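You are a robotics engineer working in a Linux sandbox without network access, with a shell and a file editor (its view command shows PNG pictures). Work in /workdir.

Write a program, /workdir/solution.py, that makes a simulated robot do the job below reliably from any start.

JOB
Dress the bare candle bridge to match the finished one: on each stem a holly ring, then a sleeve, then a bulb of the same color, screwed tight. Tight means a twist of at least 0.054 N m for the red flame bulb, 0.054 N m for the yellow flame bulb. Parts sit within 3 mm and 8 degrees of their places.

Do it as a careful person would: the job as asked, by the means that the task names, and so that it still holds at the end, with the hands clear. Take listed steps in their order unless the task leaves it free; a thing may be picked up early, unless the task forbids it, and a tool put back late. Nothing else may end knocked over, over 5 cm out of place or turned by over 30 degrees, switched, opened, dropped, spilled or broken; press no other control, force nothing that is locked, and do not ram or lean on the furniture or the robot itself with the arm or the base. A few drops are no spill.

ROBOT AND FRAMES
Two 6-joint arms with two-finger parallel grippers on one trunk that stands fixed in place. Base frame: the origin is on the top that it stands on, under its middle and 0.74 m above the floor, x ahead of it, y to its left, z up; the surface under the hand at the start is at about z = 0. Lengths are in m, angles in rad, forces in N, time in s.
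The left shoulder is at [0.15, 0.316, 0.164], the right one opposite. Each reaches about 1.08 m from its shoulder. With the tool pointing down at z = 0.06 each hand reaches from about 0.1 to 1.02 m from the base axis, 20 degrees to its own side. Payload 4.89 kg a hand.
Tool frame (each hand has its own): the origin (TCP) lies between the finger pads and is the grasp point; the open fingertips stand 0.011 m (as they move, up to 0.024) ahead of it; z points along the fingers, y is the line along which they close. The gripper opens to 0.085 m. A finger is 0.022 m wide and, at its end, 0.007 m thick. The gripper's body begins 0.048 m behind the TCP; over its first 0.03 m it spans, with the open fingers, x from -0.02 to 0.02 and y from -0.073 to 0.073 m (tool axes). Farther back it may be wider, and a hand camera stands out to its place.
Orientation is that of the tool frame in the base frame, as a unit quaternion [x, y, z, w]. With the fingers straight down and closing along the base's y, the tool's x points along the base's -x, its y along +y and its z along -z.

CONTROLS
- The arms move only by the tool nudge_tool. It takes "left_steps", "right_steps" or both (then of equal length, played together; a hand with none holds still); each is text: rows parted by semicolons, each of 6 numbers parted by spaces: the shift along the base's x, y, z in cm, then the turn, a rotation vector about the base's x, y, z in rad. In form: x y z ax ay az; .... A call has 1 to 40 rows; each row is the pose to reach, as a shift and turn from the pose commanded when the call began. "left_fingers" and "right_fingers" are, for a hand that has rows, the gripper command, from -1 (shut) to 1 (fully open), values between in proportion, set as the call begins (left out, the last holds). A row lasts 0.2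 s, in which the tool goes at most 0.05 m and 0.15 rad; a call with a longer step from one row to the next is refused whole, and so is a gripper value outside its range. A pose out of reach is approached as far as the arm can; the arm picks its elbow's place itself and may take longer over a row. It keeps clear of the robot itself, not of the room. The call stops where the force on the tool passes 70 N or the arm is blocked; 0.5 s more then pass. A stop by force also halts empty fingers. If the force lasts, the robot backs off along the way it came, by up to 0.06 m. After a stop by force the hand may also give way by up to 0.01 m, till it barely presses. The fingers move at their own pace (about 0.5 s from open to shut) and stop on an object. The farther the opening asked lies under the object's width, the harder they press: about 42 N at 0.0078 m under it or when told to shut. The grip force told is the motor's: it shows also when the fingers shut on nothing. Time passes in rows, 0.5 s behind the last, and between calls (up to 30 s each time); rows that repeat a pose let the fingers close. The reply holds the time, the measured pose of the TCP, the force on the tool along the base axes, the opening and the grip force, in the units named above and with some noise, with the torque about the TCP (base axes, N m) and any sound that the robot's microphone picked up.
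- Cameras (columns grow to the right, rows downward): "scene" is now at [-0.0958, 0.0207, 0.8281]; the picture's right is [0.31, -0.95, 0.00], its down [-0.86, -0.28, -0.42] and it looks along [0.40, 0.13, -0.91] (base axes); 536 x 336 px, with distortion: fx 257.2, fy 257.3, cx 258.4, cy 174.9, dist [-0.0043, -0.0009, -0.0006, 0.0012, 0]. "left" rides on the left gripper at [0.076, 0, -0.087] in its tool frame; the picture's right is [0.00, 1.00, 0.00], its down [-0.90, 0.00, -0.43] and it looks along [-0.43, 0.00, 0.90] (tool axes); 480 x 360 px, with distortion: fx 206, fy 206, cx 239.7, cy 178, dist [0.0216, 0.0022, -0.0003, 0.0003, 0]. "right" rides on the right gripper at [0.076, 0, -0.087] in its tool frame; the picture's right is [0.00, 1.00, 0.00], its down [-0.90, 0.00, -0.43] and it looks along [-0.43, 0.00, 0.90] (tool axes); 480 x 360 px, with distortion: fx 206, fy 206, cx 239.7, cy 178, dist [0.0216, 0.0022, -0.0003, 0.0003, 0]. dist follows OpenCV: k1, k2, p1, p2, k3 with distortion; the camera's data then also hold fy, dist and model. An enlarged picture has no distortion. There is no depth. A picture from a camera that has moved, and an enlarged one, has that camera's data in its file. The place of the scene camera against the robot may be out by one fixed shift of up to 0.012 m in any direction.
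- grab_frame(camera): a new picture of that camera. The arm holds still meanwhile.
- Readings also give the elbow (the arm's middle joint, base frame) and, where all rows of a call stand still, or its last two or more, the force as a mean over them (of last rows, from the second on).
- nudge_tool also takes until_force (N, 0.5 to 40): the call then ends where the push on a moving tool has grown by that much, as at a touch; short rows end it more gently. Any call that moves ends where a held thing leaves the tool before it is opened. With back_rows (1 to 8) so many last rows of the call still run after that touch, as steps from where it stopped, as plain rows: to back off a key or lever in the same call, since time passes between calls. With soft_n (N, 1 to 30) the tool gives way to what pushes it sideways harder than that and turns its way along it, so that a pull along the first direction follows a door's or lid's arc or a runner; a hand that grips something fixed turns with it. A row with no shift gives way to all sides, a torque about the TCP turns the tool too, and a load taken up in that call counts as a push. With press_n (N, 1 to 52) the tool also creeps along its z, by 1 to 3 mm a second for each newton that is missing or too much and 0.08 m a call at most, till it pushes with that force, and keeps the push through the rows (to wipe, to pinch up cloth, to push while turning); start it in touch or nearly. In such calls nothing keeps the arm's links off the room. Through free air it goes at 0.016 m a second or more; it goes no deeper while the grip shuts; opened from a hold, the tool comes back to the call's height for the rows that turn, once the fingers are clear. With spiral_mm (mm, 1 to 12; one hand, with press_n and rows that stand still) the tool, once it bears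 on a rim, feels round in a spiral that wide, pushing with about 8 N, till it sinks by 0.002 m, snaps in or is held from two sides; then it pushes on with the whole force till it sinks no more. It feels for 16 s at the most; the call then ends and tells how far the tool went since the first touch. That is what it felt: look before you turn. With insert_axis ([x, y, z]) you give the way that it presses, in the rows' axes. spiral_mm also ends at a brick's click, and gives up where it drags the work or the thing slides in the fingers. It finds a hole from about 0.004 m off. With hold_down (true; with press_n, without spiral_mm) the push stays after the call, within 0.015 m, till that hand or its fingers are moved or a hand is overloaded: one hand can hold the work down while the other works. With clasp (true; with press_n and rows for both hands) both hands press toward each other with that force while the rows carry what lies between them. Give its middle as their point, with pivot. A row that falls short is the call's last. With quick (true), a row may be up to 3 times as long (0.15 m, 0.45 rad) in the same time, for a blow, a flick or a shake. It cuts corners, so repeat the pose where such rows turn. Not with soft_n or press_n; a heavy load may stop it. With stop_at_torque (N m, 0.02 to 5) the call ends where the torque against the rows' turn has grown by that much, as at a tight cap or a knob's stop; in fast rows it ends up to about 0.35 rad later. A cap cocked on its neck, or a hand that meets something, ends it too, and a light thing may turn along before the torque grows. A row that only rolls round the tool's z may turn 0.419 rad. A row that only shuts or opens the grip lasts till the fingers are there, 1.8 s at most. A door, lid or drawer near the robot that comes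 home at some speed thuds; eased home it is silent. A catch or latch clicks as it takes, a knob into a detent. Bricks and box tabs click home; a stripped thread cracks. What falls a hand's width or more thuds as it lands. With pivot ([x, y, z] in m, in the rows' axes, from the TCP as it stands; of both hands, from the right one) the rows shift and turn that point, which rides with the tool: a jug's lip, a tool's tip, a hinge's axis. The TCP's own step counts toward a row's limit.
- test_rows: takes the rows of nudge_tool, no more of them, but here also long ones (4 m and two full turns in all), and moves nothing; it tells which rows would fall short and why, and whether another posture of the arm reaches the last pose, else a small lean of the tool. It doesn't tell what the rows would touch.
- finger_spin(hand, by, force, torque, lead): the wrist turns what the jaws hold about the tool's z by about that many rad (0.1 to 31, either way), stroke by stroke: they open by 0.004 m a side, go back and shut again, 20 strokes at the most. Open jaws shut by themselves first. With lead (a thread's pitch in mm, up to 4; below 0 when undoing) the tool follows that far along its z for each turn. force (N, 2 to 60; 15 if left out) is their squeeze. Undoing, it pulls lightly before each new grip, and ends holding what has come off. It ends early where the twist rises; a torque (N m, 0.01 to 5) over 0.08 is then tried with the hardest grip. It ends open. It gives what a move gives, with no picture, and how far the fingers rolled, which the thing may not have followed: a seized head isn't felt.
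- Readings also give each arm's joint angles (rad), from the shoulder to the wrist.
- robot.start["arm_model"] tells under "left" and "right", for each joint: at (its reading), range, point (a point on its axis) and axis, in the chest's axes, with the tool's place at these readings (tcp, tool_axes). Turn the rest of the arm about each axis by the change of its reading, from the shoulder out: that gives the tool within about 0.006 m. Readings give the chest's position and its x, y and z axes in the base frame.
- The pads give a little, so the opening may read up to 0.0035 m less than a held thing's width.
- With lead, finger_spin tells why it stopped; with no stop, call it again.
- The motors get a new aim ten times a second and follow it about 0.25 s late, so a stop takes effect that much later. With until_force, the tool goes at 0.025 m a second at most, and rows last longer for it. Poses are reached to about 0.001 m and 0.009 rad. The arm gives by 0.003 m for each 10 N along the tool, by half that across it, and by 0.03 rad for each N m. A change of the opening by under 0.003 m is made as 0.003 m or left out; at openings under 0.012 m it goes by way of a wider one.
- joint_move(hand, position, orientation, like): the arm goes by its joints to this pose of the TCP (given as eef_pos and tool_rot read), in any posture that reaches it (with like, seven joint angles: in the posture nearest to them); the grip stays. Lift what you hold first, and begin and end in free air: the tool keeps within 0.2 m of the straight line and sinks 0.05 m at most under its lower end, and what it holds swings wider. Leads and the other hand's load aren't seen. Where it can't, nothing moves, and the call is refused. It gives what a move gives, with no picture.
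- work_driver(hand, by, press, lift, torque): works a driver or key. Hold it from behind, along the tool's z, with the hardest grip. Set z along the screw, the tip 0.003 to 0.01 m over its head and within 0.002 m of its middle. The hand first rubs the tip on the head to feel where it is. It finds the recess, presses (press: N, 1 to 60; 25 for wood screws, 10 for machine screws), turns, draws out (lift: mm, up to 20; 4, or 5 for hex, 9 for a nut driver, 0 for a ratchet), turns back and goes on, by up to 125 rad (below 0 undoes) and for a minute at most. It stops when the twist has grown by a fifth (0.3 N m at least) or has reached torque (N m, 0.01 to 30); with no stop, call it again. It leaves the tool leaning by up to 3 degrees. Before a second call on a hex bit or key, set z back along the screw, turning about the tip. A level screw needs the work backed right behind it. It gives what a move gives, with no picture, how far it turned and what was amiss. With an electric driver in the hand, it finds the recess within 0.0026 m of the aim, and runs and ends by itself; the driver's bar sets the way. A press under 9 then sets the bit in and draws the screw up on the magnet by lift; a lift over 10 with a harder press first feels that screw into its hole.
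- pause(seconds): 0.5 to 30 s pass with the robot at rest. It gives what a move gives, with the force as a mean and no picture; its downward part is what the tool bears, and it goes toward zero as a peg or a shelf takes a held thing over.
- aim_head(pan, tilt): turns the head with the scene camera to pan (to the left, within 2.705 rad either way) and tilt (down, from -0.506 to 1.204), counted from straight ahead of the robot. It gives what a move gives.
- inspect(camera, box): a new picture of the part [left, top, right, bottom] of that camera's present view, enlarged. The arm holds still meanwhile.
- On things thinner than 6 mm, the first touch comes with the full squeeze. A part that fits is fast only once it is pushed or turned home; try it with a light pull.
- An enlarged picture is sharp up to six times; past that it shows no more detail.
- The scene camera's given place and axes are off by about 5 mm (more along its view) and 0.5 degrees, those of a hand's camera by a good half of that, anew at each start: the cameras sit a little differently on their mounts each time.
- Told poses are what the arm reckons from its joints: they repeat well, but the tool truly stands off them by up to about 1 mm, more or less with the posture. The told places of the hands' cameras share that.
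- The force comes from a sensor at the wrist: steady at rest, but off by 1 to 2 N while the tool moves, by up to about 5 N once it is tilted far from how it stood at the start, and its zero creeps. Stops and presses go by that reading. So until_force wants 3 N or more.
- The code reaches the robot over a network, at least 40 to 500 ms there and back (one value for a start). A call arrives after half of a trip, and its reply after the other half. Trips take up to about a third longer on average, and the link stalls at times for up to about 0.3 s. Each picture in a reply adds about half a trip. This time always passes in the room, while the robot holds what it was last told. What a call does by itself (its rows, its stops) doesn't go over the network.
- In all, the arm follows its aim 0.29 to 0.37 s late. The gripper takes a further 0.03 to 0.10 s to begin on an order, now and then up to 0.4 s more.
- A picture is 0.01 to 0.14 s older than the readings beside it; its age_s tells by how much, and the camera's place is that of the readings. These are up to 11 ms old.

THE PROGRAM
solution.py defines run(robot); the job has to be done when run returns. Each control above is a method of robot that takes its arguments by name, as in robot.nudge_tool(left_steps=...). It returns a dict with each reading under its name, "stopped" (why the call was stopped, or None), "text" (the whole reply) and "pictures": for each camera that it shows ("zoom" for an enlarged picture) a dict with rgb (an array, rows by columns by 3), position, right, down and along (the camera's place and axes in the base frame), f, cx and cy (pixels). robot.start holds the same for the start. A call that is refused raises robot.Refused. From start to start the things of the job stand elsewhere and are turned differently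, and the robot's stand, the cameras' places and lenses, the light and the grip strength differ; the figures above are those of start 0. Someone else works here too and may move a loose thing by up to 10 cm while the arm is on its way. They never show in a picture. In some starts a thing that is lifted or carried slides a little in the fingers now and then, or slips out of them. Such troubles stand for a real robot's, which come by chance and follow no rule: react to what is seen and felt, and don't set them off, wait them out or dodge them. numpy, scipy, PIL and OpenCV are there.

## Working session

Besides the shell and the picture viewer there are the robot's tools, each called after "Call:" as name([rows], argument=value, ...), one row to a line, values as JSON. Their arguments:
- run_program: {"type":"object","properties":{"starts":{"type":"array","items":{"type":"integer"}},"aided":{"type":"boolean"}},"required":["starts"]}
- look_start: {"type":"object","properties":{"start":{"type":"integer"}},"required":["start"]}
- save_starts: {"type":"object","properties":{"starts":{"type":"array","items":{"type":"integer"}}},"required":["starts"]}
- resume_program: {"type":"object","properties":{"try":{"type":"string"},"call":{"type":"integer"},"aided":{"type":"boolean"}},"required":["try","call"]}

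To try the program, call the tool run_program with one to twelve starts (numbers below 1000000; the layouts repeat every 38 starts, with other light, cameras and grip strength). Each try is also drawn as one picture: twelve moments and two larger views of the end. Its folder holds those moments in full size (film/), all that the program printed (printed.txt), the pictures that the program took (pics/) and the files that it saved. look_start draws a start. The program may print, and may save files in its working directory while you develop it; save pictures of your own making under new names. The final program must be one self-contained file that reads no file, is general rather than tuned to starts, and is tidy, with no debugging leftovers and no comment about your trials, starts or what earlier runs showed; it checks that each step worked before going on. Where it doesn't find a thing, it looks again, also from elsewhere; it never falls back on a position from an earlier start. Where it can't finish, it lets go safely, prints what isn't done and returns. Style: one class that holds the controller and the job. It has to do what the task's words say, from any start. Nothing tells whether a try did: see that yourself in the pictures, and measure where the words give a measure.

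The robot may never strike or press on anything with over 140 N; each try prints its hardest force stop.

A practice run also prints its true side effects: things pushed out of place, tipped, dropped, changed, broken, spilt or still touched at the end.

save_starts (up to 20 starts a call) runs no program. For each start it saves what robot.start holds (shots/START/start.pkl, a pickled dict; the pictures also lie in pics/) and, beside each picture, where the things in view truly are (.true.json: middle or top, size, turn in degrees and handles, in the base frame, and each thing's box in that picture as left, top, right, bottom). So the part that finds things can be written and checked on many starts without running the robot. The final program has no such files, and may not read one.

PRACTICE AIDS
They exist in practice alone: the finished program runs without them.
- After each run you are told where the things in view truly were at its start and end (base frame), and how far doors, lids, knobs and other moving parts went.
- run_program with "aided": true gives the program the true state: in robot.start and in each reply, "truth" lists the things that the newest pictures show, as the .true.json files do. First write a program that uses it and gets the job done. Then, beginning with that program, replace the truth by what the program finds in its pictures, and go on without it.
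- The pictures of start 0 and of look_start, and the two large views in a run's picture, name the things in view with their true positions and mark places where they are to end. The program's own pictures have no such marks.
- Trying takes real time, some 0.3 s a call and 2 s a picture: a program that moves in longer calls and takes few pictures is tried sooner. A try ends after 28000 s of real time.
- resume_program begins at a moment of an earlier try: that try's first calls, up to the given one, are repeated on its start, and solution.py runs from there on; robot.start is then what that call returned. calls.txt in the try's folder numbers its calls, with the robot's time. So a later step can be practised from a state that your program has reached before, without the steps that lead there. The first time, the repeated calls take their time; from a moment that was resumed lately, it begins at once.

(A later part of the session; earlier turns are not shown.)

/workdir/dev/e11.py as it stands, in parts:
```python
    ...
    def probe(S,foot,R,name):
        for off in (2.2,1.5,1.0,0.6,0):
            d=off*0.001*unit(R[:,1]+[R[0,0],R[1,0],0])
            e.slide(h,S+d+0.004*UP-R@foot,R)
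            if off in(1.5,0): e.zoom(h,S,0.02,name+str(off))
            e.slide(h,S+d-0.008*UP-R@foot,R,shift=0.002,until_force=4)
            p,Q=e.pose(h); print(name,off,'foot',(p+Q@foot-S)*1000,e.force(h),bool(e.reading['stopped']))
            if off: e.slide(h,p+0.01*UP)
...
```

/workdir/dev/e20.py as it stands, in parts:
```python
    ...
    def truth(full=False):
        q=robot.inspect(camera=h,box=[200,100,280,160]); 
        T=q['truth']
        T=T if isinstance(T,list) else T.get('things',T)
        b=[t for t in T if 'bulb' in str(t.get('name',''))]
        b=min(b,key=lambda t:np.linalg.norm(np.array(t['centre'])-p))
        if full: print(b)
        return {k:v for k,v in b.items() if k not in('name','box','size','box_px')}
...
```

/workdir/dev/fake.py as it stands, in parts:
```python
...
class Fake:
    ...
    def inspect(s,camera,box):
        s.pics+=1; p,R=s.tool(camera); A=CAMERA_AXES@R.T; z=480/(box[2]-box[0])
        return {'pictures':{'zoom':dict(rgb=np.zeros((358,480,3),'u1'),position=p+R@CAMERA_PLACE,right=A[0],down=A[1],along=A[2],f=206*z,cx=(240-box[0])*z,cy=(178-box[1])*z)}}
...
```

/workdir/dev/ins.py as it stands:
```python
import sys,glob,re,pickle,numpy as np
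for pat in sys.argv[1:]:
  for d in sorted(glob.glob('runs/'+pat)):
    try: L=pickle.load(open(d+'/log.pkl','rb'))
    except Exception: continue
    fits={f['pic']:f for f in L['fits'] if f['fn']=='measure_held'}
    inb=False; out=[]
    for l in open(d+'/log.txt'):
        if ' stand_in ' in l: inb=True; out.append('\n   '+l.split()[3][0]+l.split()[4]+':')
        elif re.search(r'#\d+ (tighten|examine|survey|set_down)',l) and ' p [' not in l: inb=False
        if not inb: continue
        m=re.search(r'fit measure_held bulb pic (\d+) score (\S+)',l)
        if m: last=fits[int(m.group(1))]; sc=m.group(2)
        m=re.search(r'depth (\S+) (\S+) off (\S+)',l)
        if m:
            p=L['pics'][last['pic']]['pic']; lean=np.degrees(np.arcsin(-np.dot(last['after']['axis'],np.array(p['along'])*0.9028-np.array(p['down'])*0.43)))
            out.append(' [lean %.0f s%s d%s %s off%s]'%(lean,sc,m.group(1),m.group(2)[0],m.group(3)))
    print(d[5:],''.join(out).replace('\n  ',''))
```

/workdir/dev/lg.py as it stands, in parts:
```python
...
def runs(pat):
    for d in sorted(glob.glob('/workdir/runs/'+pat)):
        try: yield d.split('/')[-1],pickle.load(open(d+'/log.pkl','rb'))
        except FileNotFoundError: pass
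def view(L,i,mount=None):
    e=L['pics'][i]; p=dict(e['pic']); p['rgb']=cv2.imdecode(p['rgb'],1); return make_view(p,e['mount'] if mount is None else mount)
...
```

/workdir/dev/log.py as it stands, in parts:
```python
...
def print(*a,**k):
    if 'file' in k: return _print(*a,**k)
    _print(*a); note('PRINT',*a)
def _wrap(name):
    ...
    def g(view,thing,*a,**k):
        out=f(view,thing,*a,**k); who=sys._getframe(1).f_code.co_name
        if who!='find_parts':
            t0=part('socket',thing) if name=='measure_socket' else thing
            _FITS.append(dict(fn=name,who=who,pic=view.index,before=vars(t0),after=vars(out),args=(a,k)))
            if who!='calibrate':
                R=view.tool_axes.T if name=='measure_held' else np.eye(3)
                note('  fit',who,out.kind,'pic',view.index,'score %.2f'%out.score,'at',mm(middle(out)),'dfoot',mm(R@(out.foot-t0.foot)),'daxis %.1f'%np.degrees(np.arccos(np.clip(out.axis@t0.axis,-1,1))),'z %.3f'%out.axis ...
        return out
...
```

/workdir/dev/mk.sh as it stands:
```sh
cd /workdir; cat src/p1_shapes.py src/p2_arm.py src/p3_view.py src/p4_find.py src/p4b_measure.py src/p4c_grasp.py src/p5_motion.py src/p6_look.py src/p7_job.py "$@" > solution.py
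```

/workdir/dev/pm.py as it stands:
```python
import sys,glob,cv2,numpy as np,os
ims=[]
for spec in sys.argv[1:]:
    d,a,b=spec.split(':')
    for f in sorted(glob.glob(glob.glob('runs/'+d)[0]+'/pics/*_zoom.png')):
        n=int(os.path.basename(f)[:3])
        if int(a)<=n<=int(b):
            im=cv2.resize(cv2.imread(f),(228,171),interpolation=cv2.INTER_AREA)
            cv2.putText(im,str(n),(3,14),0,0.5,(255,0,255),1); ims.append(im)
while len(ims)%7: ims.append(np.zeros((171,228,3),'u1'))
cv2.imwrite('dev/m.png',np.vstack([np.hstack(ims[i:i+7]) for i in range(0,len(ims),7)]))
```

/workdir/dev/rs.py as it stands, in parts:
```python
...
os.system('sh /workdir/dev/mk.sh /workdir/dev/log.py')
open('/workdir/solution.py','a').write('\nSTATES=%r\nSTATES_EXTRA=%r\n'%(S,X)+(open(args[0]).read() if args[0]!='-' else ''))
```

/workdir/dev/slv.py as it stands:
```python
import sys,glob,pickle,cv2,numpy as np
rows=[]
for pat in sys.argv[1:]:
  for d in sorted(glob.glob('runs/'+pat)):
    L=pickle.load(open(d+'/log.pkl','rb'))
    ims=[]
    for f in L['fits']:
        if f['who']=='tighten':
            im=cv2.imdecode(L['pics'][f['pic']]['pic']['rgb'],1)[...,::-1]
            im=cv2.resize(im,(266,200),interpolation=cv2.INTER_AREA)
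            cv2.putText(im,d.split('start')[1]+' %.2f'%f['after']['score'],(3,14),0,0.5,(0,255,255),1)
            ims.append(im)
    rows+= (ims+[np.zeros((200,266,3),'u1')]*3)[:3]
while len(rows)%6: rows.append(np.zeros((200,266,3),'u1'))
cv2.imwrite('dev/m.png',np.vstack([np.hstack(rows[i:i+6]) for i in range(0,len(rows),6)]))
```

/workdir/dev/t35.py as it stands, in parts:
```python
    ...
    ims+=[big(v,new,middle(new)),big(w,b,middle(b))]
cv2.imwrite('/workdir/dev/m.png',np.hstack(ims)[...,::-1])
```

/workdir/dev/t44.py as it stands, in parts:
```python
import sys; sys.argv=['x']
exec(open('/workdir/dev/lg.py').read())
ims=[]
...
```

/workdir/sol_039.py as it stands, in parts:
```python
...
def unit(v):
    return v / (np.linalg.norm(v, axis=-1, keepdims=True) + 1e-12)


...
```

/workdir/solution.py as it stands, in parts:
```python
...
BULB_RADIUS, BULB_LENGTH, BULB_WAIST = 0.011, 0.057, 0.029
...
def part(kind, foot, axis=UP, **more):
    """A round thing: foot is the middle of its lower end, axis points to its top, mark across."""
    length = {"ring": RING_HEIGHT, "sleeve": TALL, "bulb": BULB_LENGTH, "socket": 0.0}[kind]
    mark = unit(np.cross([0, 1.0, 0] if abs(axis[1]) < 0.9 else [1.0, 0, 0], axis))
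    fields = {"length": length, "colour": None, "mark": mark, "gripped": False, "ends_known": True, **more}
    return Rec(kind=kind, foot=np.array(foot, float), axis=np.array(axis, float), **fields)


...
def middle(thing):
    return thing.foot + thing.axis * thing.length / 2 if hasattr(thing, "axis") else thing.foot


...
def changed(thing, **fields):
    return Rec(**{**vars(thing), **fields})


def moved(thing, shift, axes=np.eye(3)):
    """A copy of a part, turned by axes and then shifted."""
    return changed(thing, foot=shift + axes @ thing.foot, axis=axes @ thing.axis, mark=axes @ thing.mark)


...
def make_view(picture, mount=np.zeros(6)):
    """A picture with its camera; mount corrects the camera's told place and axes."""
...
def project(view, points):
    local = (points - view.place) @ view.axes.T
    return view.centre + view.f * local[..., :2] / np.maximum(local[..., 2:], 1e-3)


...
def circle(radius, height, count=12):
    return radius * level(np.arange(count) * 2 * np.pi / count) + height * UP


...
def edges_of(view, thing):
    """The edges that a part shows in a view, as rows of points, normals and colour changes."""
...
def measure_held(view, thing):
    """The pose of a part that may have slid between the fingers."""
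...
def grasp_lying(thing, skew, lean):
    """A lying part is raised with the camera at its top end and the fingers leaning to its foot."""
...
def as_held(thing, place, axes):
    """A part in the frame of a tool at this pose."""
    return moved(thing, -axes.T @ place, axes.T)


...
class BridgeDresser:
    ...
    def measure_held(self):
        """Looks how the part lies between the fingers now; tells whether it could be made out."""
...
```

```bash
cd /workdir; grep -A14 "stand_in" runs/038_start98/log.txt | head -16 | cut -c1-200; grep -A22 "stand_in" runs/037_start47/log.txt | head -24 | cut -c1-200; sh dev/mk.sh dev/log.py
```

```text
 387.3 #193 stand_in left 0
 393.0   fit measure_held bulb pic 73 score 0.72 at [414.4, -284.1, 167.3] dfoot [2.6, -0.4, -0.1] daxis 3.3 z 0.999
 393.0   fit measure_held bulb pic 73 score 0.70 at [414.2, -284.0, 167.7] dfoot [0.3, -0.0, -0.3] daxis 0.1 z 0.999
 393.0   fit locate_stem socket pic 74 score 0.96 at [414.9, -284.6, 97.0] dfoot [-0.1, -0.5, 0.0] daxis 0.0 z 1.000
 393.0 #196 lower_onto left
 396.6   #198 lower_onto p [400.9, -281.2, 133.1] F [-3.6, -1.6, -1.6] Tz 0.35 gap 0.0221
 398.4   #199 lower_onto p [399.7, -280.5, 128.4] F [-3.4, -1.3, -1.4] Tz 0.31 gap 0.0221 stopped in row 6 (left hand): the force on the tool changed by as much as was asked; the commanded pose now li
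 400.2   #200 lower_onto p [399.8, -280.5, 128.4] F [-3.0, -1.2, -1.1] Tz 0.28 gap 0.0221 stopped in row 6 (left hand): the force on the tool changed by as much as was asked; the commanded pose now li
 401.1   #201 lower_onto p [399.8, -280.6, 128.5] F [-3.0, -0.4, -2.0] Tz 0.24 gap 0.0221 stopped in row 2 (left hand): the force on the tool changed by as much as was asked; the commanded pose now li
 402.4   depth 2.0 True off -0.5
 404.4   #203 set_fingers p [399.8, -280.6, 128.4] F [-2.7, -1.4, -2.3] Tz 0.3 gap 0.0323
 406.1 #204 tighten left 0
 412.5   fit tighten bulb pic 75 score 0.84 at [415.5, -285.4, 118.5] dfoot [0.1, -0.3, -1.0] daxis 1.4 z 1.000
 416.0   #207 tighten p [415.2, -284.4, 133.3] F [0.4, 0.2, 0.7] Tz 0.01 gap 0.0323
 454.2   #208 spin p [414.9, -284.8, 129.3] F [-0.1, 0.3, -0.2] Tz -0.01 gap 0.0317 fingers rolled: 10.001 strokes: 5
--
 554.0 #257 stand_in left 2
 559.9   fit measure_held bulb pic 100 score 0.89 at [280.4, -45.1, 165.9] dfoot [0.6, -0.5, 0.2] daxis 2.8 z 0.999
 559.9   fit locate_stem socket pic 101 score 0.87 at [279.1, -45.6, 97.0] dfoot [0.1, -1.1, 0.0] daxis 0.0 z 1.000
 559.9 #260 lower_onto left
 563.7   #262 lower_onto p [292.1, -41.5, 129.5] F [0.2, -1.3, -0.2] Tz -0.2 gap 0.0213
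 565.4   #263 lower_onto p [292.8, -41.2, 124.4] F [0.2, -0.9, 0.7] Tz -0.18 gap 0.0213 stopped in row 5 (left hand): the force on the tool changed by as much as was asked; the commanded pose now lies
 567.0   #264 lower_onto p [292.8, -41.3, 124.3] F [0.6, -1.7, 0.9] Tz -0.2 gap 0.0213 stopped in row 5 (left hand): the force on the tool changed by as much as was asked; the commanded pose now lies 
 569.3   #265 lower_onto p [292.8, -41.3, 130.1] F [0.9, -1.5, -0.7] Tz -0.28 gap 0.0213
 569.3   depth -3.6 False off -0.0
 570.7   #266 enter p [292.6, -41.4, 138.9] F [0.4, -1.0, -0.6] Tz -0.2 gap 0.0213
 572.0   fit measure_held bulb pic 102 score 0.83 at [278.2, -45.3, 162.3] dfoot [-2.6, -0.1, 0.9] daxis 0.2 z 1.000
 572.0   fit measure_held bulb pic 102 score 0.81 at [278.0, -45.4, 162.1] dfoot [-0.2, -0.0, 0.1] daxis 0.3 z 1.000
 572.0   fit locate_stem socket pic 103 score 0.80 at [278.7, -45.4, 97.0] dfoot [-0.4, 0.1, 0.0] daxis 0.0 z 1.000
 572.0 #269 lower_onto left
 575.9   #271 lower_onto p [294.9, -40.7, 132.9] F [0.8, -1.4, -0.2] Tz -0.24 gap 0.0213
 578.0   #272 lower_onto p [293.2, -41.0, 124.3] F [-1.7, -0.8, 1.9] Tz -0.27 gap 0.0213 stopped in row 8 (left hand): the force on the tool changed by as much as was asked; the commanded pose now lie
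 578.0   depth 5.1 True off 1.2
 579.7   #273 set_fingers p [294.1, -40.3, 124.4] F [0.8, -1.3, 0.1] Tz -0.23 gap 0.0312
 581.5 #274 tighten left 2
 586.7   fit tighten bulb pic 104 score 0.68 at [279.0, -45.1, 119.9] dfoot [0.3, 0.3, 0.4] daxis 0.1 z 1.000
 590.3   #277 tighten p [278.9, -45.3, 132.8] F [0.3, -0.5, 0.6] Tz 0.01 gap 0.0312
 628.5   #278 spin p [278.6, -44.9, 129.0] F [-0.2, -0.5, 0.9] Tz -0.02 gap 0.0315 fingers rolled: 10.001 strokes: 5
 673.5   #279 spin p [278.5, -44.8, 125.7] F [-0.2, -0.5, 0.6] Tz -0.02 gap 0.0321 fingers rolled: 8.5 strokes: 6 stopped: the twist at the wrist rose to the torque asked for
--
```

Call:
run_program(starts=[3805,38014,7608,19012])

```text
start 3805: the program ran to its end; ended at 855 s after 307 calls; force stops 0; side effects: none; picture: runs/040_start3805/film.png
truly, at the start (base frame, m): bare candle bridge middle [0.37, -0.165, 0.071], turned -178.0 degrees; holly ring middle [0.234, -0.068, 0.006], turned 108.0 degrees; short candle sleeve middle [0.176, -0.001, 0.03], turned -158.0 degrees; holly ring middle [0.204, 0.153, 0.006], turned -11.0 degrees; tall candle sleeve middle [0.306, -0.087, 0.043], turned 10.0 degrees; holly ring middle [0.182, 0.25, 0.006], turned 32.0 degrees; short candle sleeve middle [0.441, 0.215, 0.03], turned 5.0 degrees; yellow flame bulb middle [0.144, -0.201, 0.011], turned -20.0 degrees; finished candle bridge middle [0.56, -0.13, 0.093], turned -90.0 degrees; peg board middle [0.33, 0.13, 0.013], turned -90.0 degrees
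truly, at the end (base frame, m): bare candle bridge middle [0.37, -0.164, 0.071], turned -178.0 degrees; holly ring middle [0.37, -0.164, 0.05], turned 91.0 degrees; short candle sleeve middle [0.285, -0.167, 0.066], turned -171.0 degrees; holly ring middle [0.455, -0.16, 0.03], turned 151.0 degrees; tall candle sleeve middle [0.37, -0.163, 0.099], turned -20.0 degrees; holly ring middle [0.285, -0.167, 0.03], turned -75.0 degrees; short candle sleeve middle [0.455, -0.161, 0.066], turned 156.0 degrees; red flame bulb middle [0.455, -0.161, 0.113], turned 75.0 degrees; yellow flame bulb middle [0.37, -0.164, 0.158], turned 106.0 degrees; red flame bulb middle [0.285, -0.167, 0.113], turned 44.0 degrees
The bulb on stem 1 is tight at 0.12 N m.
The bulb on stem 3 is tight at 0.19 N m.
The bulb on stem 2 is tight at 0.13 N m.

start 38014: the program ran to its end; ended at 885 s after 308 calls; force stops 0; side effects: none; picture: runs/040_start38014/film.png
truly, at the start (base frame, m): bare candle bridge middle [0.295, 0.033, 0.071], turned -8.0 degrees; holly ring middle [0.112, 0.194, 0.006], turned -56.0 degrees; short candle sleeve middle [0.339, 0.147, 0.03], turned 30.0 degrees; holly ring middle [0.081, 0.104, 0.006], turned 90.0 degrees; tall candle sleeve middle [0.266, 0.151, 0.043], turned -107.0 degrees; short candle sleeve middle [0.095, -0.031, 0.03], turned 44.0 degrees; red flame bulb middle [0.171, -0.104, 0.011], turned -72.0 degrees; yellow flame bulb middle [0.068, -0.186, 0.011], turned 132.0 degrees; red flame bulb middle [0.329, -0.106, 0.011], turned -58.0 degrees; finished candle bridge middle [0.51, 0.02, 0.093], turned -90.0 degrees; peg board middle [0.28, 0.28, 0.013], turned -90.0 degrees
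truly, at the end (base frame, m): bare candle bridge middle [0.295, 0.034, 0.071], turned -8.0 degrees; holly ring middle [0.295, 0.034, 0.05], turned -56.0 degrees; short candle sleeve middle [0.211, 0.046, 0.066], turned -59.0 degrees; holly ring middle [0.211, 0.046, 0.03], turned -89.0 degrees; tall candle sleeve middle [0.295, 0.034, 0.099], turned -77.0 degrees; holly ring middle [0.379, 0.023, 0.03], turned 168.0 degrees; short candle sleeve middle [0.379, 0.023, 0.066], turned 104.0 degrees; red flame bulb middle [0.379, 0.023, 0.113], turned 59.0 degrees; yellow flame bulb middle [0.295, 0.034, 0.158], turned -90.0 degrees; red flame bulb middle [0.211, 0.046, 0.113], turned -108.0 degrees
The bulb on stem 1 is tight at 0.13 N m.
The bulb on stem 2 is tight at 0.15 N m.
The bulb on stem 3 is tight at 0.21 N m.

start 7608: the program ran to its end; ended at 945 s after 314 calls; force stops 0; side effects: none; picture: runs/040_start7608/film.png
truly, at the start (base frame, m): bare candle bridge middle [0.355, -0.066, 0.071], turned -89.0 degrees; holly ring middle [0.241, 0.386, 0.006], turned 144.0 degrees; short candle sleeve middle [0.484, 0.102, 0.03], turned 50.0 degrees; holly ring middle [0.183, 0.055, 0.006], turned -144.0 degrees; tall candle sleeve middle [0.486, 0.01, 0.043], turned 130.0 degrees; holly ring middle [0.3, 0.271, 0.006], turned -3.0 degrees; short candle sleeve middle [0.422, 0.121, 0.03], turned 107.0 degrees; red flame bulb middle [0.276, -0.107, 0.011], turned -80.0 degrees; yellow flame bulb middle [0.447, -0.126, 0.011], turned 83.0 degrees; red flame bulb middle [0.21, -0.143, 0.011], turned -177.0 degrees; finished candle bridge middle [0.61, -0.08, 0.093], turned -90.0 degrees; peg board middle [0.38, 0.18, 0.013],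 turned -90.0 degrees; bulb holder middle [0.31, -0.34, 0.01], turned -90.0 degrees
truly, at the end (base frame, m): bare candle bridge middle [0.354, -0.065, 0.071], turned -89.0 degrees; holly ring middle [0.352, 0.02, 0.03], turned -127.0 degrees; short candle sleeve middle [0.354, -0.15, 0.066], turned 65.0 degrees; holly ring middle [0.354, -0.065, 0.05], turned -130.0 degrees; tall candle sleeve middle [0.354, -0.065, 0.099], turned 116.0 degrees; holly ring middle [0.354, -0.149, 0.03], turned -106.0 degrees; short candle sleeve middle [0.353, 0.02, 0.066], turned 107.0 degrees; red flame bulb middle [0.353, 0.02, 0.113], turned -59.0 degrees; yellow flame bulb middle [0.354, -0.065, 0.158], turned -1.0 degrees; red flame bulb middle [0.354, -0.15, 0.113], turned 11.0 degrees
The bulb on stem 2 is tight at 0.30 N m.
The bulb on stem 1 is tight at 0.34 N m.
The bulb on stem 3 is tight at 0.30 N m.

start 19012: the program ran to its end; ended at 1071 s after 326 calls; force stops 0; side effects: none; picture: runs/040_start19012/film.png
truly, at the start (base frame, m): bare candle bridge middle [0.315, 0.014, 0.071], turned -84.0 degrees; holly ring middle [0.468, 0.315, 0.006], turned -25.0 degrees; short candle sleeve middle [0.384, 0.418, 0.03], turned -145.0 degrees; holly ring middle [0.418, 0.106, 0.006], turned 27.0 degrees; tall candle sleeve middle [0.502, 0.093, 0.043], turned -139.0 degrees; holly ring middle [0.215, 0.315, 0.006], turned 63.0 degrees; short candle sleeve middle [0.187, 0.025, 0.03], turned -135.0 degrees; red flame bulb middle [0.192, -0.23, 0.011], turned 47.0 degrees; yellow flame bulb middle [0.175, -0.366, 0.011], turned -73.0 degrees; red flame bulb middle [0.5, -0.128, 0.011], turned 75.0 degrees; finished candle bridge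 middle [0.61, 0.02, 0.093], turned -90.0 degrees; peg board middle [0.38, 0.28, 0.013], turned -90.0 degrees; bulb holder middle [0.31, -0.24, 0.01], turned -90.0 degrees
truly, at the end (base frame, m): bare candle bridge middle [0.314, 0.014, 0.071], turned -84.0 degrees; holly ring middle [0.314, 0.014, 0.05], turned -54.0 degrees; short candle sleeve middle [0.324, -0.071, 0.066], turned -145.0 degrees; holly ring middle [0.324, -0.07, 0.03], turned -138.0 degrees; tall candle sleeve middle [0.314, 0.014, 0.099], turned -154.0 degrees; holly ring middle [0.305, 0.098, 0.03], turned 156.0 degrees; short candle sleeve middle [0.306, 0.099, 0.066], turned -120.0 degrees; red flame bulb middle [0.324, -0.07, 0.113], turned -14.0 degrees; yellow flame bulb middle [0.314, 0.014, 0.158], turned 68.0 degrees; red flame bulb middle [0.305, 0.099, 0.113], turned -14.0 degrees
The bulb on stem 1 is tight at 0.15 N m.
The bulb on stem 2 is tight at 0.21 N m.
The bulb on stem 3 is tight at 0.16 N m.
```

```bash
cd /workdir && sed -n 268,322p runs/039_start38014/calls.txt | tr '\n' ';'; echo; cat runs/039_start38014/pics/321_zoom.json; echo; python3 - <<'EOF'
import json
for d,ns in (('38014',(314,321,322,330,331,338,339,346,347,355,356)),('3805',(224,232,233))):
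    for n in ns:
        j=json.load(open(f'/workdir/runs/039_start{d}/pics/{n}_zoom.json')); print(d,n,j.get('time_s'),j['position'],j['along'])
EOF
python3 dev/ins.py '040_*' | cut -c1-330; grep -rn "truth" dev/*.py | head -5
```

```text
268 755.5 s nudge_tool;269 755.7 s inspect;270 758.4 s nudge_tool;271 760.3 s nudge_tool;272 762.1 s nudge_tool;273 763.8 s nudge_tool;274 765.3 s nudge_tool;275 771.9 s nudge_tool;276 772.1 s inspect;277 772.6 s inspect;278 774.3 s nudge_tool;279 776.2 s nudge_tool;280 778.9 s nudge_tool;281 781.5 s nudge_tool;282 783.3 s nudge_tool;283 784.9 s nudge_tool;284 785.1 s inspect;285 785.4 s inspect;286 787.3 s nudge_tool;287 789.2 s nudge_tool;288 792.1 s nudge_tool;289 794.7 s nudge_tool;290 796.6 s nudge_tool;291 798.0 s nudge_tool;292 798.2 s inspect;293 798.6 s inspect;294 800.5 s nudge_tool;295 802.5 s nudge_tool;296 805.1 s nudge_tool;297 807.8 s nudge_tool;298 809.7 s nudge_tool;299 811.1 s nudge_tool;300 811.3 s inspect;301 811.7 s inspect;302 813.7 s nudge_tool;303 815.5 s nudge_tool;304 818.2 s nudge_tool;305 820.9 s nudge_tool;306 822.7 s nudge_tool;307 824.1 s nudge_tool;308 824.3 s inspect;309 824.8 s inspect;310 826.7 s nudge_tool;311 828.6 s nudge_tool;312 831.5 s nudge_tool;313 833.4 s nudge_tool;314 835.2 s nudge_tool;315 839.4 s nudge_tool;316 839.6 s inspect;317 842.5 s nudge_tool;318 842.7 s inspect;319 845.1 s nudge_tool;320 845.3 s inspect;321 850.9 s nudge_tool;322 851.1 s inspect;
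{"position": [0.2956, -0.0362, 0.3192], "right": [1.0, -0.008, -0.0025], "down": [-0.0075, -0.7351, -0.6779], "along": [0.0036, 0.6779, -0.7351], "f": 861.3, "cx": 244.9, "cy": 37.4, "age_s": 0.044}
38014 314 None [0.1425, -0.2679, 0.1266] [-0.5064, 0.5505, -0.6637]
38014 321 None [0.2956, -0.0362, 0.3192] [0.0036, 0.6779, -0.7351]
38014 322 None [0.2956, -0.0362, 0.3192] [0.0036, 0.6779, -0.7351]
38014 330 None [0.2982, -0.046, 0.3274] [-0.0222, 0.6987, -0.715]
38014 331 None [0.2982, -0.046, 0.3274] [-0.0222, 0.6987, -0.7151]
38014 338 None [0.3003, -0.0481, 0.3279] [-0.0308, 0.7019, -0.7116]
38014 339 None [0.3003, -0.0481, 0.3278] [-0.0308, 0.7018, -0.7117]
38014 346 None [0.3023, -0.0461, 0.3293] [-0.0423, 0.6979, -0.7149]
38014 347 None [0.3023, -0.0461, 0.3292] [-0.0422, 0.6978, -0.715]
38014 355 None [0.302, -0.0496, 0.3294] [-0.0425, 0.6973, -0.7155]
38014 356 None [0.302, -0.0496, 0.3293] [-0.0424, 0.6972, -0.7156]
3805 224 None [0.051, -0.1673, 0.1415] [0.5991, -0.2201, -0.7698]
3805 232 None [0.3691, -0.0812, 0.3072] [0.0008, -0.7876, -0.6161]
3805 233 None [0.3691, -0.0812, 0.3072] [0.0007, -0.7875, -0.6163]
040_start19012  l0: [lean 6 s0.91 d4.7 T off-0.6] l1: [lean 23 s0.84 d3.6 T off1.0] l2: [lean 23 s0.89 d4.9 T off1.0]
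040_start38014  l0: [lean 22 s0.78 d5.5 T off-0.3] l1: [lean 23 s0.81 d4.3 T off0.6] l2: [lean 22 s0.83 d5.4 T off0.6]
040_start3805  l0: [lean 31 s0.73 d5.6 T off1.2] l2: [lean 23 s0.91 d4.9 T off0.6] l1: [lean 14 s0.86 d5.0 T off0.1]
040_start7608  l1: [lean 23 s0.86 d5.0 T off1.4] l0: [lean 22 s0.85 d5.7 T off1.2] l2: [lean 23 s0.68 d4.9 T off0.2]
dev/e11.py:6:        r=robot.grab_frame(camera=h); c=[np.array(x['centre']) for x in r['truth'] if t.kind in x['name'] and abs(x['size'][2]-t.length)<0.002]
dev/e13.py:4:    log=[]; truth={}; tag=''
dev/e13.py:7:        for t in r.get('truth') or []:
dev/e13.py:8:            s.truth[t['name'],round(t['centre'][0],2),round(t['centre'][1],2)]=t
dev/e13.py:9:        s.log.append(dict(tag=s.tag,hand=hand,pic=pic,truth=r.get('truth'),q={h:s.joints(h) for h in HANDS},gap={h:s.gap(h) for h in HANDS}))
```

```bash
cd /workdir && cat > dev/probe.py <<'EOF'
import pickle, numpy as np
def run(robot):
    s=robot.start
    print(s.get('text'))
    out={'start':{k:v for k,v in s.items() if k not in('pictures','arm_model')}}
    for h in ('left','right'):
        if s[h+'_finger_gap']<0.03:
            r=robot.grab_frame(camera=h); out['wide']=r
            for t in r['truth']:
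                if 'bulb' in t['name'] or 'bare' in t['name'] or 'tall' in t['name']: print({k:v for k,v in t.items() if k!='box'})
            out['zoom']=robot.inspect(camera=h,box=[160,130,320,250])
            out['zoom2']=robot.inspect(camera=h,box=[160,190,320,310])
    pickle.dump({k:dict(v) for k,v in out.items()},open('probe.pkl','wb'))
EOF
cp dev/probe.py solution.py
```

```text
(no output)
```

Call:
resume_program(try="039_start38014", call=280, aided=true)

```text
start 38014: the program ran to its end; ended at 780 s after 3 calls; force stops 0; side effects: bridge bulb is still touched; picture: runs/041_start38014/film.png
truly, at the start (base frame, m): bare candle bridge middle [0.295, 0.033, 0.071], turned -8.0 degrees; holly ring middle [0.112, 0.194, 0.006], turned -56.0 degrees; short candle sleeve middle [0.339, 0.147, 0.03], turned 30.0 degrees; holly ring middle [0.081, 0.104, 0.006], turned 90.0 degrees; tall candle sleeve middle [0.266, 0.151, 0.043], turned -107.0 degrees; short candle sleeve middle [0.095, -0.031, 0.03], turned 44.0 degrees; red flame bulb middle [0.171, -0.104, 0.011], turned -72.0 degrees; yellow flame bulb middle [0.068, -0.186, 0.011], turned 132.0 degrees; red flame bulb middle [0.329, -0.106, 0.011], turned -58.0 degrees; finished candle bridge middle [0.51, 0.02, 0.093], turned -90.0 degrees; peg board middle [0.28, 0.28, 0.013], turned -90.0 degrees
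truly, at the end (base frame, m): bare candle bridge middle [0.295, 0.031, 0.071], turned -8.0 degrees; holly ring middle [0.21, 0.043, 0.03], turned 124.0 degrees; short candle sleeve middle [0.21, 0.044, 0.066], turned 44.0 degrees; holly ring middle [0.379, 0.019, 0.03], turned 119.0 degrees; tall candle sleeve middle [0.295, 0.031, 0.099], turned -108.0 degrees; holly ring middle [0.295, 0.031, 0.05], turned 77.0 degrees; short candle sleeve middle [0.379, 0.019, 0.066], turned 105.0 degrees; red flame bulb middle [0.379, 0.019, 0.113], turned -52.0 degrees; yellow flame bulb middle [0.296, 0.024, 0.171], turned -92.0 degrees; red flame bulb middle [0.211, 0.043, 0.113], turned -105.0 degrees; finished candle bridge middle [0.51, 0.02, 0.093], turned -90.0 degrees; bulb holder middle [0.21, -0.24, 0.01], turned -90.0 degrees; peg board middle [0.28, 0.28, 0.013], turned -90.0 degrees
time_s: 778.9
left_eef_pos: [0.2955, 0.0081, 0.1762]
left_tool_rot: [0.59, 0.57, 0.392, -0.417]
left_wrist_force: [0.7, 2.6, 5.9]
left_torque: [-0.1, 0.01, 0.08]
left_finger_gap: 0.022
left_gripper_force: 20.4
left_joint angles: [1.016, 0.674, 0.0, 1.274, 0.782, 2.075, -0.253]
left_elbow: [0.194, 0.1912, 0.4961]
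right_eef_pos: [-0.1015, -0.6196, 0.6728]
right_tool_rot: [0.985, 0.171, -0.002, 0.002]
right_wrist_force: [0.3, 0.3, 0.2]
right_torque: [-0.02, 0.04, 0.03]
right_finger_gap: 0.0321
right_gripper_force: 0.0
right_joint angles: [-2.805, -0.206, 0.0, 0.756, 0.555, 1.567, -0.005]
right_elbow: [0.1449, -0.3979, 0.5798]
left joints allow a turn about the tool's z of: [2.793, -3.316]
chest position: [0.0, 0.0001, 0.164]
chest axes: [[1.0, 0.0, 0.0001], [0.0, 1.0, 0.0], [-0.0001, 0.0, 1.0]]
head pan, tilt: [0.52, 1.148]
{'name': 'bare candle bridge', 'centre': [0.295, 0.031, 0.071], 'size': [0.25, 0.072, 0.142], 'yaw': -8.0, 'tilt': 0, 'foot_top_z': [0.0, 0.142]}
{'name': 'tall candle sleeve', 'centre': [0.295, 0.031, 0.099], 'size': [0.024, 0.024, 0.085], 'yaw': -108.0, 'tilt': 0, 'foot_top_z': [0.056, 0.141]}
{'name': 'red flame bulb', 'centre': [0.379, 0.019, 0.113], 'size': [0.022, 0.022, 0.057], 'yaw': -52.0, 'tilt': 0, 'foot_top_z': [0.084, 0.141]}
{'name': 'yellow flame bulb', 'centre': [0.296, 0.024, 0.171], 'size': [0.022, 0.022, 0.057], 'yaw': -92.0, 'tilt': 4, 'foot_top_z': [0.141, 0.2]}
{'name': 'red flame bulb', 'centre': [0.211, 0.043, 0.113], 'size': [0.022, 0.022, 0.057], 'yaw': -105.0, 'tilt': 0, 'foot_top_z': [0.084, 0.141]}
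{'name': 'bulb holder', 'centre': [0.21, -0.24, 0.01], 'size': [0.16, 0.05, 0.02], 'yaw': -90.0, 'tilt': 0, 'foot_top_z': [0.0, 0.02]}
```

Call:
resume_program(try="039_start3805", call=199, aided=true)

```text
start 3805: the program ran to its end; ended at 405 s after 3 calls; force stops 0; side effects: bridge bulb is still touched; picture: runs/042_start3805/film.png
truly, at the start (base frame, m): bare candle bridge middle [0.37, -0.165, 0.071], turned -178.0 degrees; holly ring middle [0.234, -0.068, 0.006], turned 108.0 degrees; short candle sleeve middle [0.176, -0.001, 0.03], turned -158.0 degrees; holly ring middle [0.204, 0.153, 0.006], turned -11.0 degrees; tall candle sleeve middle [0.306, -0.087, 0.043], turned 10.0 degrees; holly ring middle [0.182, 0.25, 0.006], turned 32.0 degrees; short candle sleeve middle [0.441, 0.215, 0.03], turned 5.0 degrees; yellow flame bulb middle [0.144, -0.201, 0.011], turned -20.0 degrees; finished candle bridge middle [0.56, -0.13, 0.093], turned -90.0 degrees; peg board middle [0.33, 0.13, 0.013], turned -90.0 degrees
truly, at the end (base frame, m): bare candle bridge middle [0.37, -0.164, 0.071], turned -178.0 degrees; holly ring middle [0.37, -0.164, 0.05], turned 91.0 degrees; short candle sleeve middle [0.285, -0.168, 0.066], turned -173.0 degrees; holly ring middle [0.454, -0.161, 0.03], turned 152.0 degrees; tall candle sleeve middle [0.369, -0.164, 0.099], turned -18.0 degrees; holly ring middle [0.285, -0.168, 0.03], turned -90.0 degrees; red flame bulb middle [0.194, -0.297, 0.011], turned -84.0 degrees; yellow flame bulb middle [0.37, -0.159, 0.171], turned 82.0 degrees; red flame bulb middle [0.088, -0.279, 0.011], turned -136.0 degrees; finished candle bridge middle [0.56, -0.13, 0.093], turned -90.0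 degrees; bulb holder middle [0.26, -0.39, 0.01], turned -90.0 degrees; peg board middle [0.33, 0.13, 0.013], turned -90.0 degrees
time_s: 404.8
left_eef_pos: [0.3705, -0.1437, 0.1749]
left_tool_rot: [0.554, -0.544, 0.436, 0.455]
left_wrist_force: [-0.9, -0.4, 3.8]
left_torque: [0.33, -0.08, 0.15]
left_finger_gap: 0.0216
left_gripper_force: 18.9
left_joint angles: [0.506, 0.653, 0.0, 2.14, 3.946, 0.532, 2.806]
left_elbow: [0.282, 0.289, 0.5019]
right_eef_pos: [-0.103, -0.6196, 0.6731]
right_tool_rot: [0.985, 0.174, 0.003, 0.003]
right_wrist_force: [-0.9, -0.5, -0.8]
right_torque: [0.05, -0.12, 0.01]
right_finger_gap: 0.0852
right_gripper_force: 0.1
right_joint angles: [-2.808, -0.197, 0.0, 0.744, 0.541, 1.566, -0.017]
right_elbow: [0.1411, -0.3991, 0.581]
left joints allow a turn about the tool's z of: [5.76, -0.175]
chest position: [-0.0001, 0.0, 0.1639]
chest axes: [[1.0, 0.0, 0.0], [0.0, 1.0, 0.0], [0.0, 0.0, 1.0]]
head pan, tilt: [-0.265, 1.107]
stopped in row 9 (left hand): the force on the tool changed by as much as was asked; the commanded pose now lies on the row's line, as far along as the tool got
{'name': 'bare candle bridge', 'centre': [0.37, -0.164, 0.071], 'size': [0.25, 0.072, 0.142], 'yaw': -178.0, 'tilt': 0, 'foot_top_z': [0.0, 0.142]}
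{'name': 'tall candle sleeve', 'centre': [0.369, -0.164, 0.099], 'size': [0.024, 0.024, 0.085], 'yaw': -18.0, 'tilt': 0, 'foot_top_z': [0.056, 0.141]}
{'name': 'red flame bulb', 'centre': [0.194, -0.297, 0.011], 'size': [0.022, 0.022, 0.057], 'yaw': -84.0, 'tilt': 90, 'foot_top_z': [0.0, 0.022]}
{'name': 'yellow flame bulb', 'centre': [0.37, -0.159, 0.171], 'size': [0.022, 0.022, 0.057], 'yaw': 82.0, 'tilt': 3, 'foot_top_z': [0.141, 0.2]}
{'name': 'red flame bulb', 'centre': [0.088, -0.279, 0.011], 'size': [0.022, 0.022, 0.057], 'yaw': -136.0, 'tilt': 90, 'foot_top_z': [-0.004, 0.026]}
{'name': 'bulb holder', 'centre': [0.26, -0.39, 0.01], 'size': [0.16, 0.05, 0.02], 'yaw': -90.0, 'tilt': 0, 'foot_top_z': [0.0, 0.02]}
```

```bash
cd /workdir && sh dev/mk.sh && cat dev/lg.py && cat > /tmp/h1.py <<'EOF'
import json,sys,cv2,numpy as np
sys.path.insert(0,'/workdir')
exec(open('/workdir/solution.py').read())
np.set_printoptions(precision=1,suppress=True)
def load(d,n):
    j=json.load(open(f'/workdir/runs/{d}/pics/{n}_zoom.json'))
    p={k:np.array(v) if isinstance(v,list) else v for k,v in j.items()}
    p['rgb']=cv2.imread(f'/workdir/runs/{d}/pics/{n}_zoom.png')[...,::-1].copy()
    return make_view(p)
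def draw(view,things):
    im=cv2.resize(view.rgb[...,::-1],None,fx=1.5,fy=1.5)
    for t,c in things:
        pts,_,_=edges_of(view,changed(t,gripped=True))
        for x,y in project(view,pts): cv2.circle(im,(int(1.5*x+.25),int(1.5*y+.25)),1,c,-1)
    return im
ims=[]
for d,n,lean in (('039_start38014',321,0.4),('039_start3805',232,0.25)):
    v=load(d,n)
    b=part('bulb',[0,0,BULB_RADIUS],[1,0,0],colour='yellow'); g=grasp_lying(b,0,lean)
    held=as_held(b,g.place,g.axes); seen=prior=moved(held,v.tool_place,v.tool_axes)
    for k in range(3):
        guess,seen=seen,measure_held(v,seen)
        h=as_held(seen,v.tool_place,v.tool_axes)
        print(d,k,'score %.2f'%seen.score,'mid',1000*middle(h),'prior',1000*middle(held),'dfoot base',1000*(seen.foot-prior.foot),'axis',np.degrees(h.axis-held.axis))
    ims.append(draw(v,[(prior,(255,0,0)),(seen,(0,255,0))]))
cv2.imwrite('/workdir/dev/m.png',np.hstack(ims))
EOF
python3 /tmp/h1.py
```

```text
# load a logged run for offline work
import sys,time,glob,pickle
exec(open('/workdir/dev/ds.py').read())
exec(''.join(open('/workdir/src/'+f).read() for f in['p1_shapes.py','p2_arm.py','p3_view.py','p4_find.py','p4b_measure.py','p4c_grasp.py']))
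np.set_printoptions(precision=4,suppress=True,linewidth=200)
def runs(pat):
    for d in sorted(glob.glob('/workdir/runs/'+pat)):
        try: yield d.split('/')[-1],pickle.load(open(d+'/log.pkl','rb'))
        except FileNotFoundError: pass
def view(L,i,mount=None):
    e=L['pics'][i]; p=dict(e['pic']); p['rgb']=cv2.imdecode(p['rgb'],1); return make_view(p,e['mount'] if mount is None else mount)
def drawn(v,t,txt=''):
    im=v.rgb.copy()
    if t is not None:
        for p in project(v,edges_of(v,t)[0])[::2]: cv2.circle(im,tuple(int(round(np.clip(a,-999,999)*8)) for a in p),6,(0,255,255),-1,cv2.LINE_AA,3)
    cv2.putText(im,txt,(3,20),0,0.7,(0,0,255),2); return im
def refit(L,f):
    v=view(L,f['pic']); t=Rec(**{'gripped':False,'ends_known':True,**f['before']}); a,k=f['args']
    return v,globals()[f['fn']](v,t.foot if f['fn']=='measure_socket' else t,*a,**k)
if __name__=='__main__' and sys.argv[0].endswith('lg.py'):
    (n,L),=runs(sys.argv[1]); F={f['pic']:f for f in L['fits']}; ims=[]
    for i in map(int,sys.argv[2:]):
        f=F.get(i); ims.append(drawn(view(L,i),f and Rec(**{'gripped':False,'ends_known':True,**f['after']}),'%d %s'%(i,'%s %.2f'%(f['who'],f['after']['score']) if f else '')))
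    tile(ims,min(4,len(ims)))
def wide(L,i):
    e=L['pics'][i]; v=view(L,i)
    clouds=[TRUNK]+[arm_balls(h,e['q'][h])[4*(h==e['hand']):] for h in HANDS]
    return add_layers(v,covered(v,np.vstack(clouds),0.004)|covered_by_fingers(v,e['gap']))
039_start38014 0 score 0.33 mid [-3.4 -0.2 23.7] prior [ 0.   0.  17.7] dfoot base [-0.5  7.5 -5.1] axis [-2.9  0.7 -5.9]
039_start38014 1 score 0.42 mid [-4.  -0.3 27.4] prior [ 0.   0.  17.7] dfoot base [-0.7 13.2 -6.6] axis [ -5.6   0.9 -10.2]
039_start38014 2 score 0.43 mid [-3.9 -0.3 27.3] prior [ 0.   0.  17.7] dfoot base [-0.6 13.2 -6.5] axis [ -5.6   0.7 -10.1]
039_start3805 0 score 0.61 mid [-1.   0.2 14. ] prior [ 0.   0.  16.4] dfoot base [ 0.4  3.7 -0.5] axis [0.5 1.2 2.2]
039_start3805 1 score 0.57 mid [-1.9  0.3 15.1] prior [ 0.   0.  16.4] dfoot base [ 0.5  3.1 -1.6] axis [0.6 1.4 2.8]
039_start3805 2 score 0.53 mid [-2.2  0.3 15.4] prior [ 0.   0.  16.4] dfoot base [ 0.5  2.9 -1.9] axis [0.6 1.5 2.9]
```

View /workdir/dev/m.png

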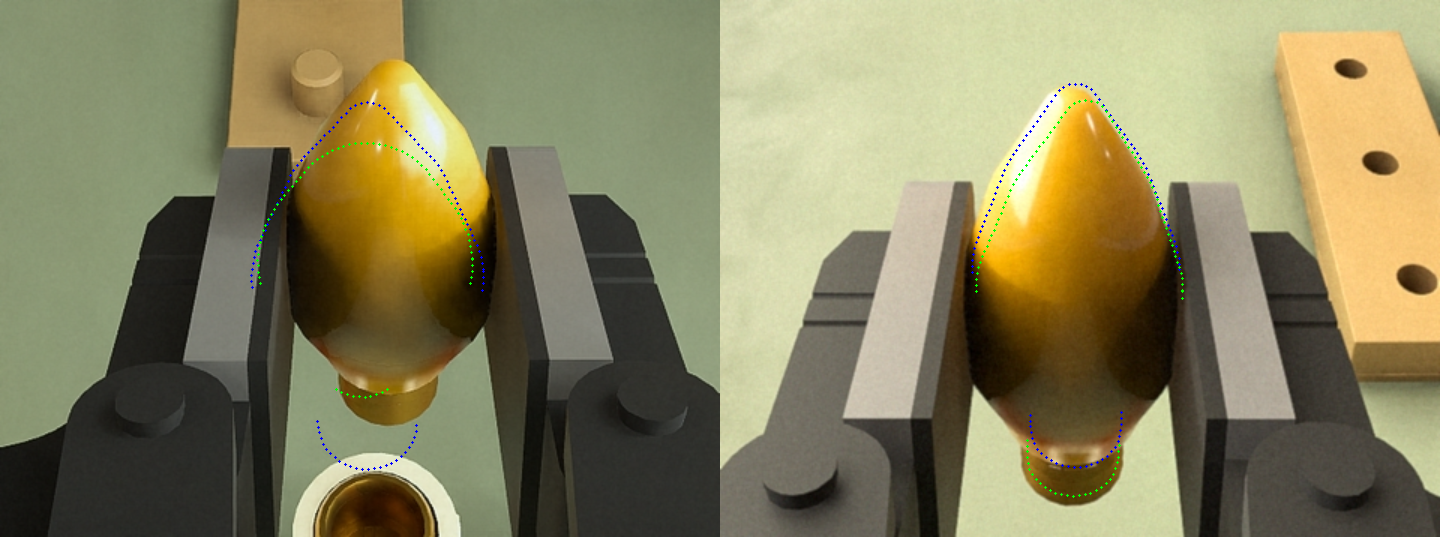

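```bash
cd /workdir
cat > dev/hb.py <<'EOF'
# dataset of first held-bulb pictures with the outcome of the entry that followed
exec(open('/workdir/dev/lg.py').read().replace("__name__=='__main__'","False"))
import re
D=[]
for pat in ('02[5-9]_*','03*','04*'):
  for n,L in runs(pat):
    F={}
    for f in L['fits']:
        if f['fn']=='measure_held' and f['before']['kind']=='bulb': F.setdefault(f['pic'],[]).append(f)
    first=None; inb=False
    for l in open('/workdir/runs/'+n+'/log.txt'):
        if ' stand_in ' in l: inb=True; first=None
        m=re.search(r'fit measure_held bulb pic (\d+)',l)
        if m and inb and first is None: first=int(m.group(1))
        m=re.search(r'depth (\S+) (\S+) off (\S+)',l)
        if m and inb and first is not None:
            e=L['pics'][first]
            D.append(dict(run=n,pic=e,before=F[first][0]['before'],after=F[first][-1]['after'],depth=float(m.group(1)),ok=m.group(2)=='True',off=float(m.group(3)))); inb=False
pickle.dump(D,open('/workdir/dev/hb.pkl','wb'))
rows=[]
for d in D:
    v=view(dict(pics=[d['pic']]),0); a,b=(Rec(**d[k]) for k in('after','before'))
    ray=unit(middle(b)-v.place); perp=np.cross(v.tool_axes[:,1],ray); df=1000*(a.foot-b.foot); dm=1000*(middle(a)-middle(b))
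    rows.append([df@ray,df@perp,df[2],dm@ray,dm@perp,d['depth'],d['off'],d['ok'],a.colour=='yellow',a.score,np.degrees(np.arccos(min(1,a.axis@b.axis)))])
R=np.array(rows,float); print(len(R)); names='foot_ray foot_perp foot_z mid_ray mid_perp depth off ok yellow score dang'.split()
for i,k in enumerate(names): print(k,np.percentile(R[:,i],[0,2,10,50,90,98,100]).round(2))
ok=R[:,7]>0
print('corr depth~foot_ray',np.corrcoef(R[ok,0],R[ok,5])[0,1],np.polyfit(R[ok,0],R[ok,5],1))
for d,r in zip(D,R):
    if abs(r[0]-np.median(R[:,0]))>2.5 or abs(r[1]-np.median(R[:,1]))>2.5 or not r[7]: print(d['run'],r.round(1))
EOF
python3 dev/hb.py
```

```text
175
foot_ray [-2.61 -1.06 -0.48  0.47  1.71  3.36  3.74]
foot_perp [-1.25 -0.24  0.66  1.35  1.8   2.18  2.85]
foot_z [-2.7  -2.04 -0.64  0.3   1.05  1.77  3.38]
mid_ray [-3.49 -1.56 -0.84  0.1   1.34  2.88  3.61]
mid_perp [-1.   -0.33  0.19  0.81  1.21  1.36  2.46]
depth [-5.9   2.1   4.    4.9   5.7   6.15  7.1 ]
off [-1.1  -0.45  0.    0.5   1.1   1.45  1.6 ]
ok [0. 1. 1. 1. 1. 1. 1.]
yellow [0. 0. 0. 0. 1. 1. 1.]
score [0.52 0.66 0.73 0.84 0.89 0.91 0.93]
dang [0.08 0.27 0.61 1.21 2.12 2.89 3.53]
corr depth~foot_ray 0.7014170924756065 [0.5355 4.5476]
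025_start35 [ 3.7  0.3 -2.7  3.5  0.   4.2  0.7  1.   1.   0.5  1.6]
028_start21 [ 0.4 -1.3 -1.   0.5 -1.   5.7  1.   1.   0.   0.6  0.6]
028_start5 [ 3.4  0.8 -2.1  2.6 -0.2  7.1  1.3  1.   1.   0.5  2.9]
028_start8 [ 3.2  2.9 -0.   2.8  2.5  5.2  0.1  1.   0.   0.7  1.2]
030_start25 [ 3.7  1.1 -2.5  3.  -0.1  5.8  0.9  1.   0.   0.8  2.8]
030_start32 [ 3.3  0.9 -2.3  3.1  0.7  4.7  0.4  1.   0.   0.9  0.6]
036_start24 [-2.6  1.9  3.2 -3.5  0.4  1.8 -0.8  1.   1.   0.7  3.5]
037_start47 [-0.2  0.6  0.6 -1.2 -0.3 -3.6 -0.   0.   0.   0.9  2.8]
037_start60 [-2.6  2.2  3.4 -3.5  0.7  2.2 -1.1  1.   0.   0.7  3.5]
038_start77 [ 0.1  0.7  0.3 -0.1  0.4 -5.9  0.4  0.   1.   0.9  0.7]
038_start99 [ 3.7  2.3 -2.   3.6  2.1  5.4  0.9  1.   0.   0.9  1. ]
```

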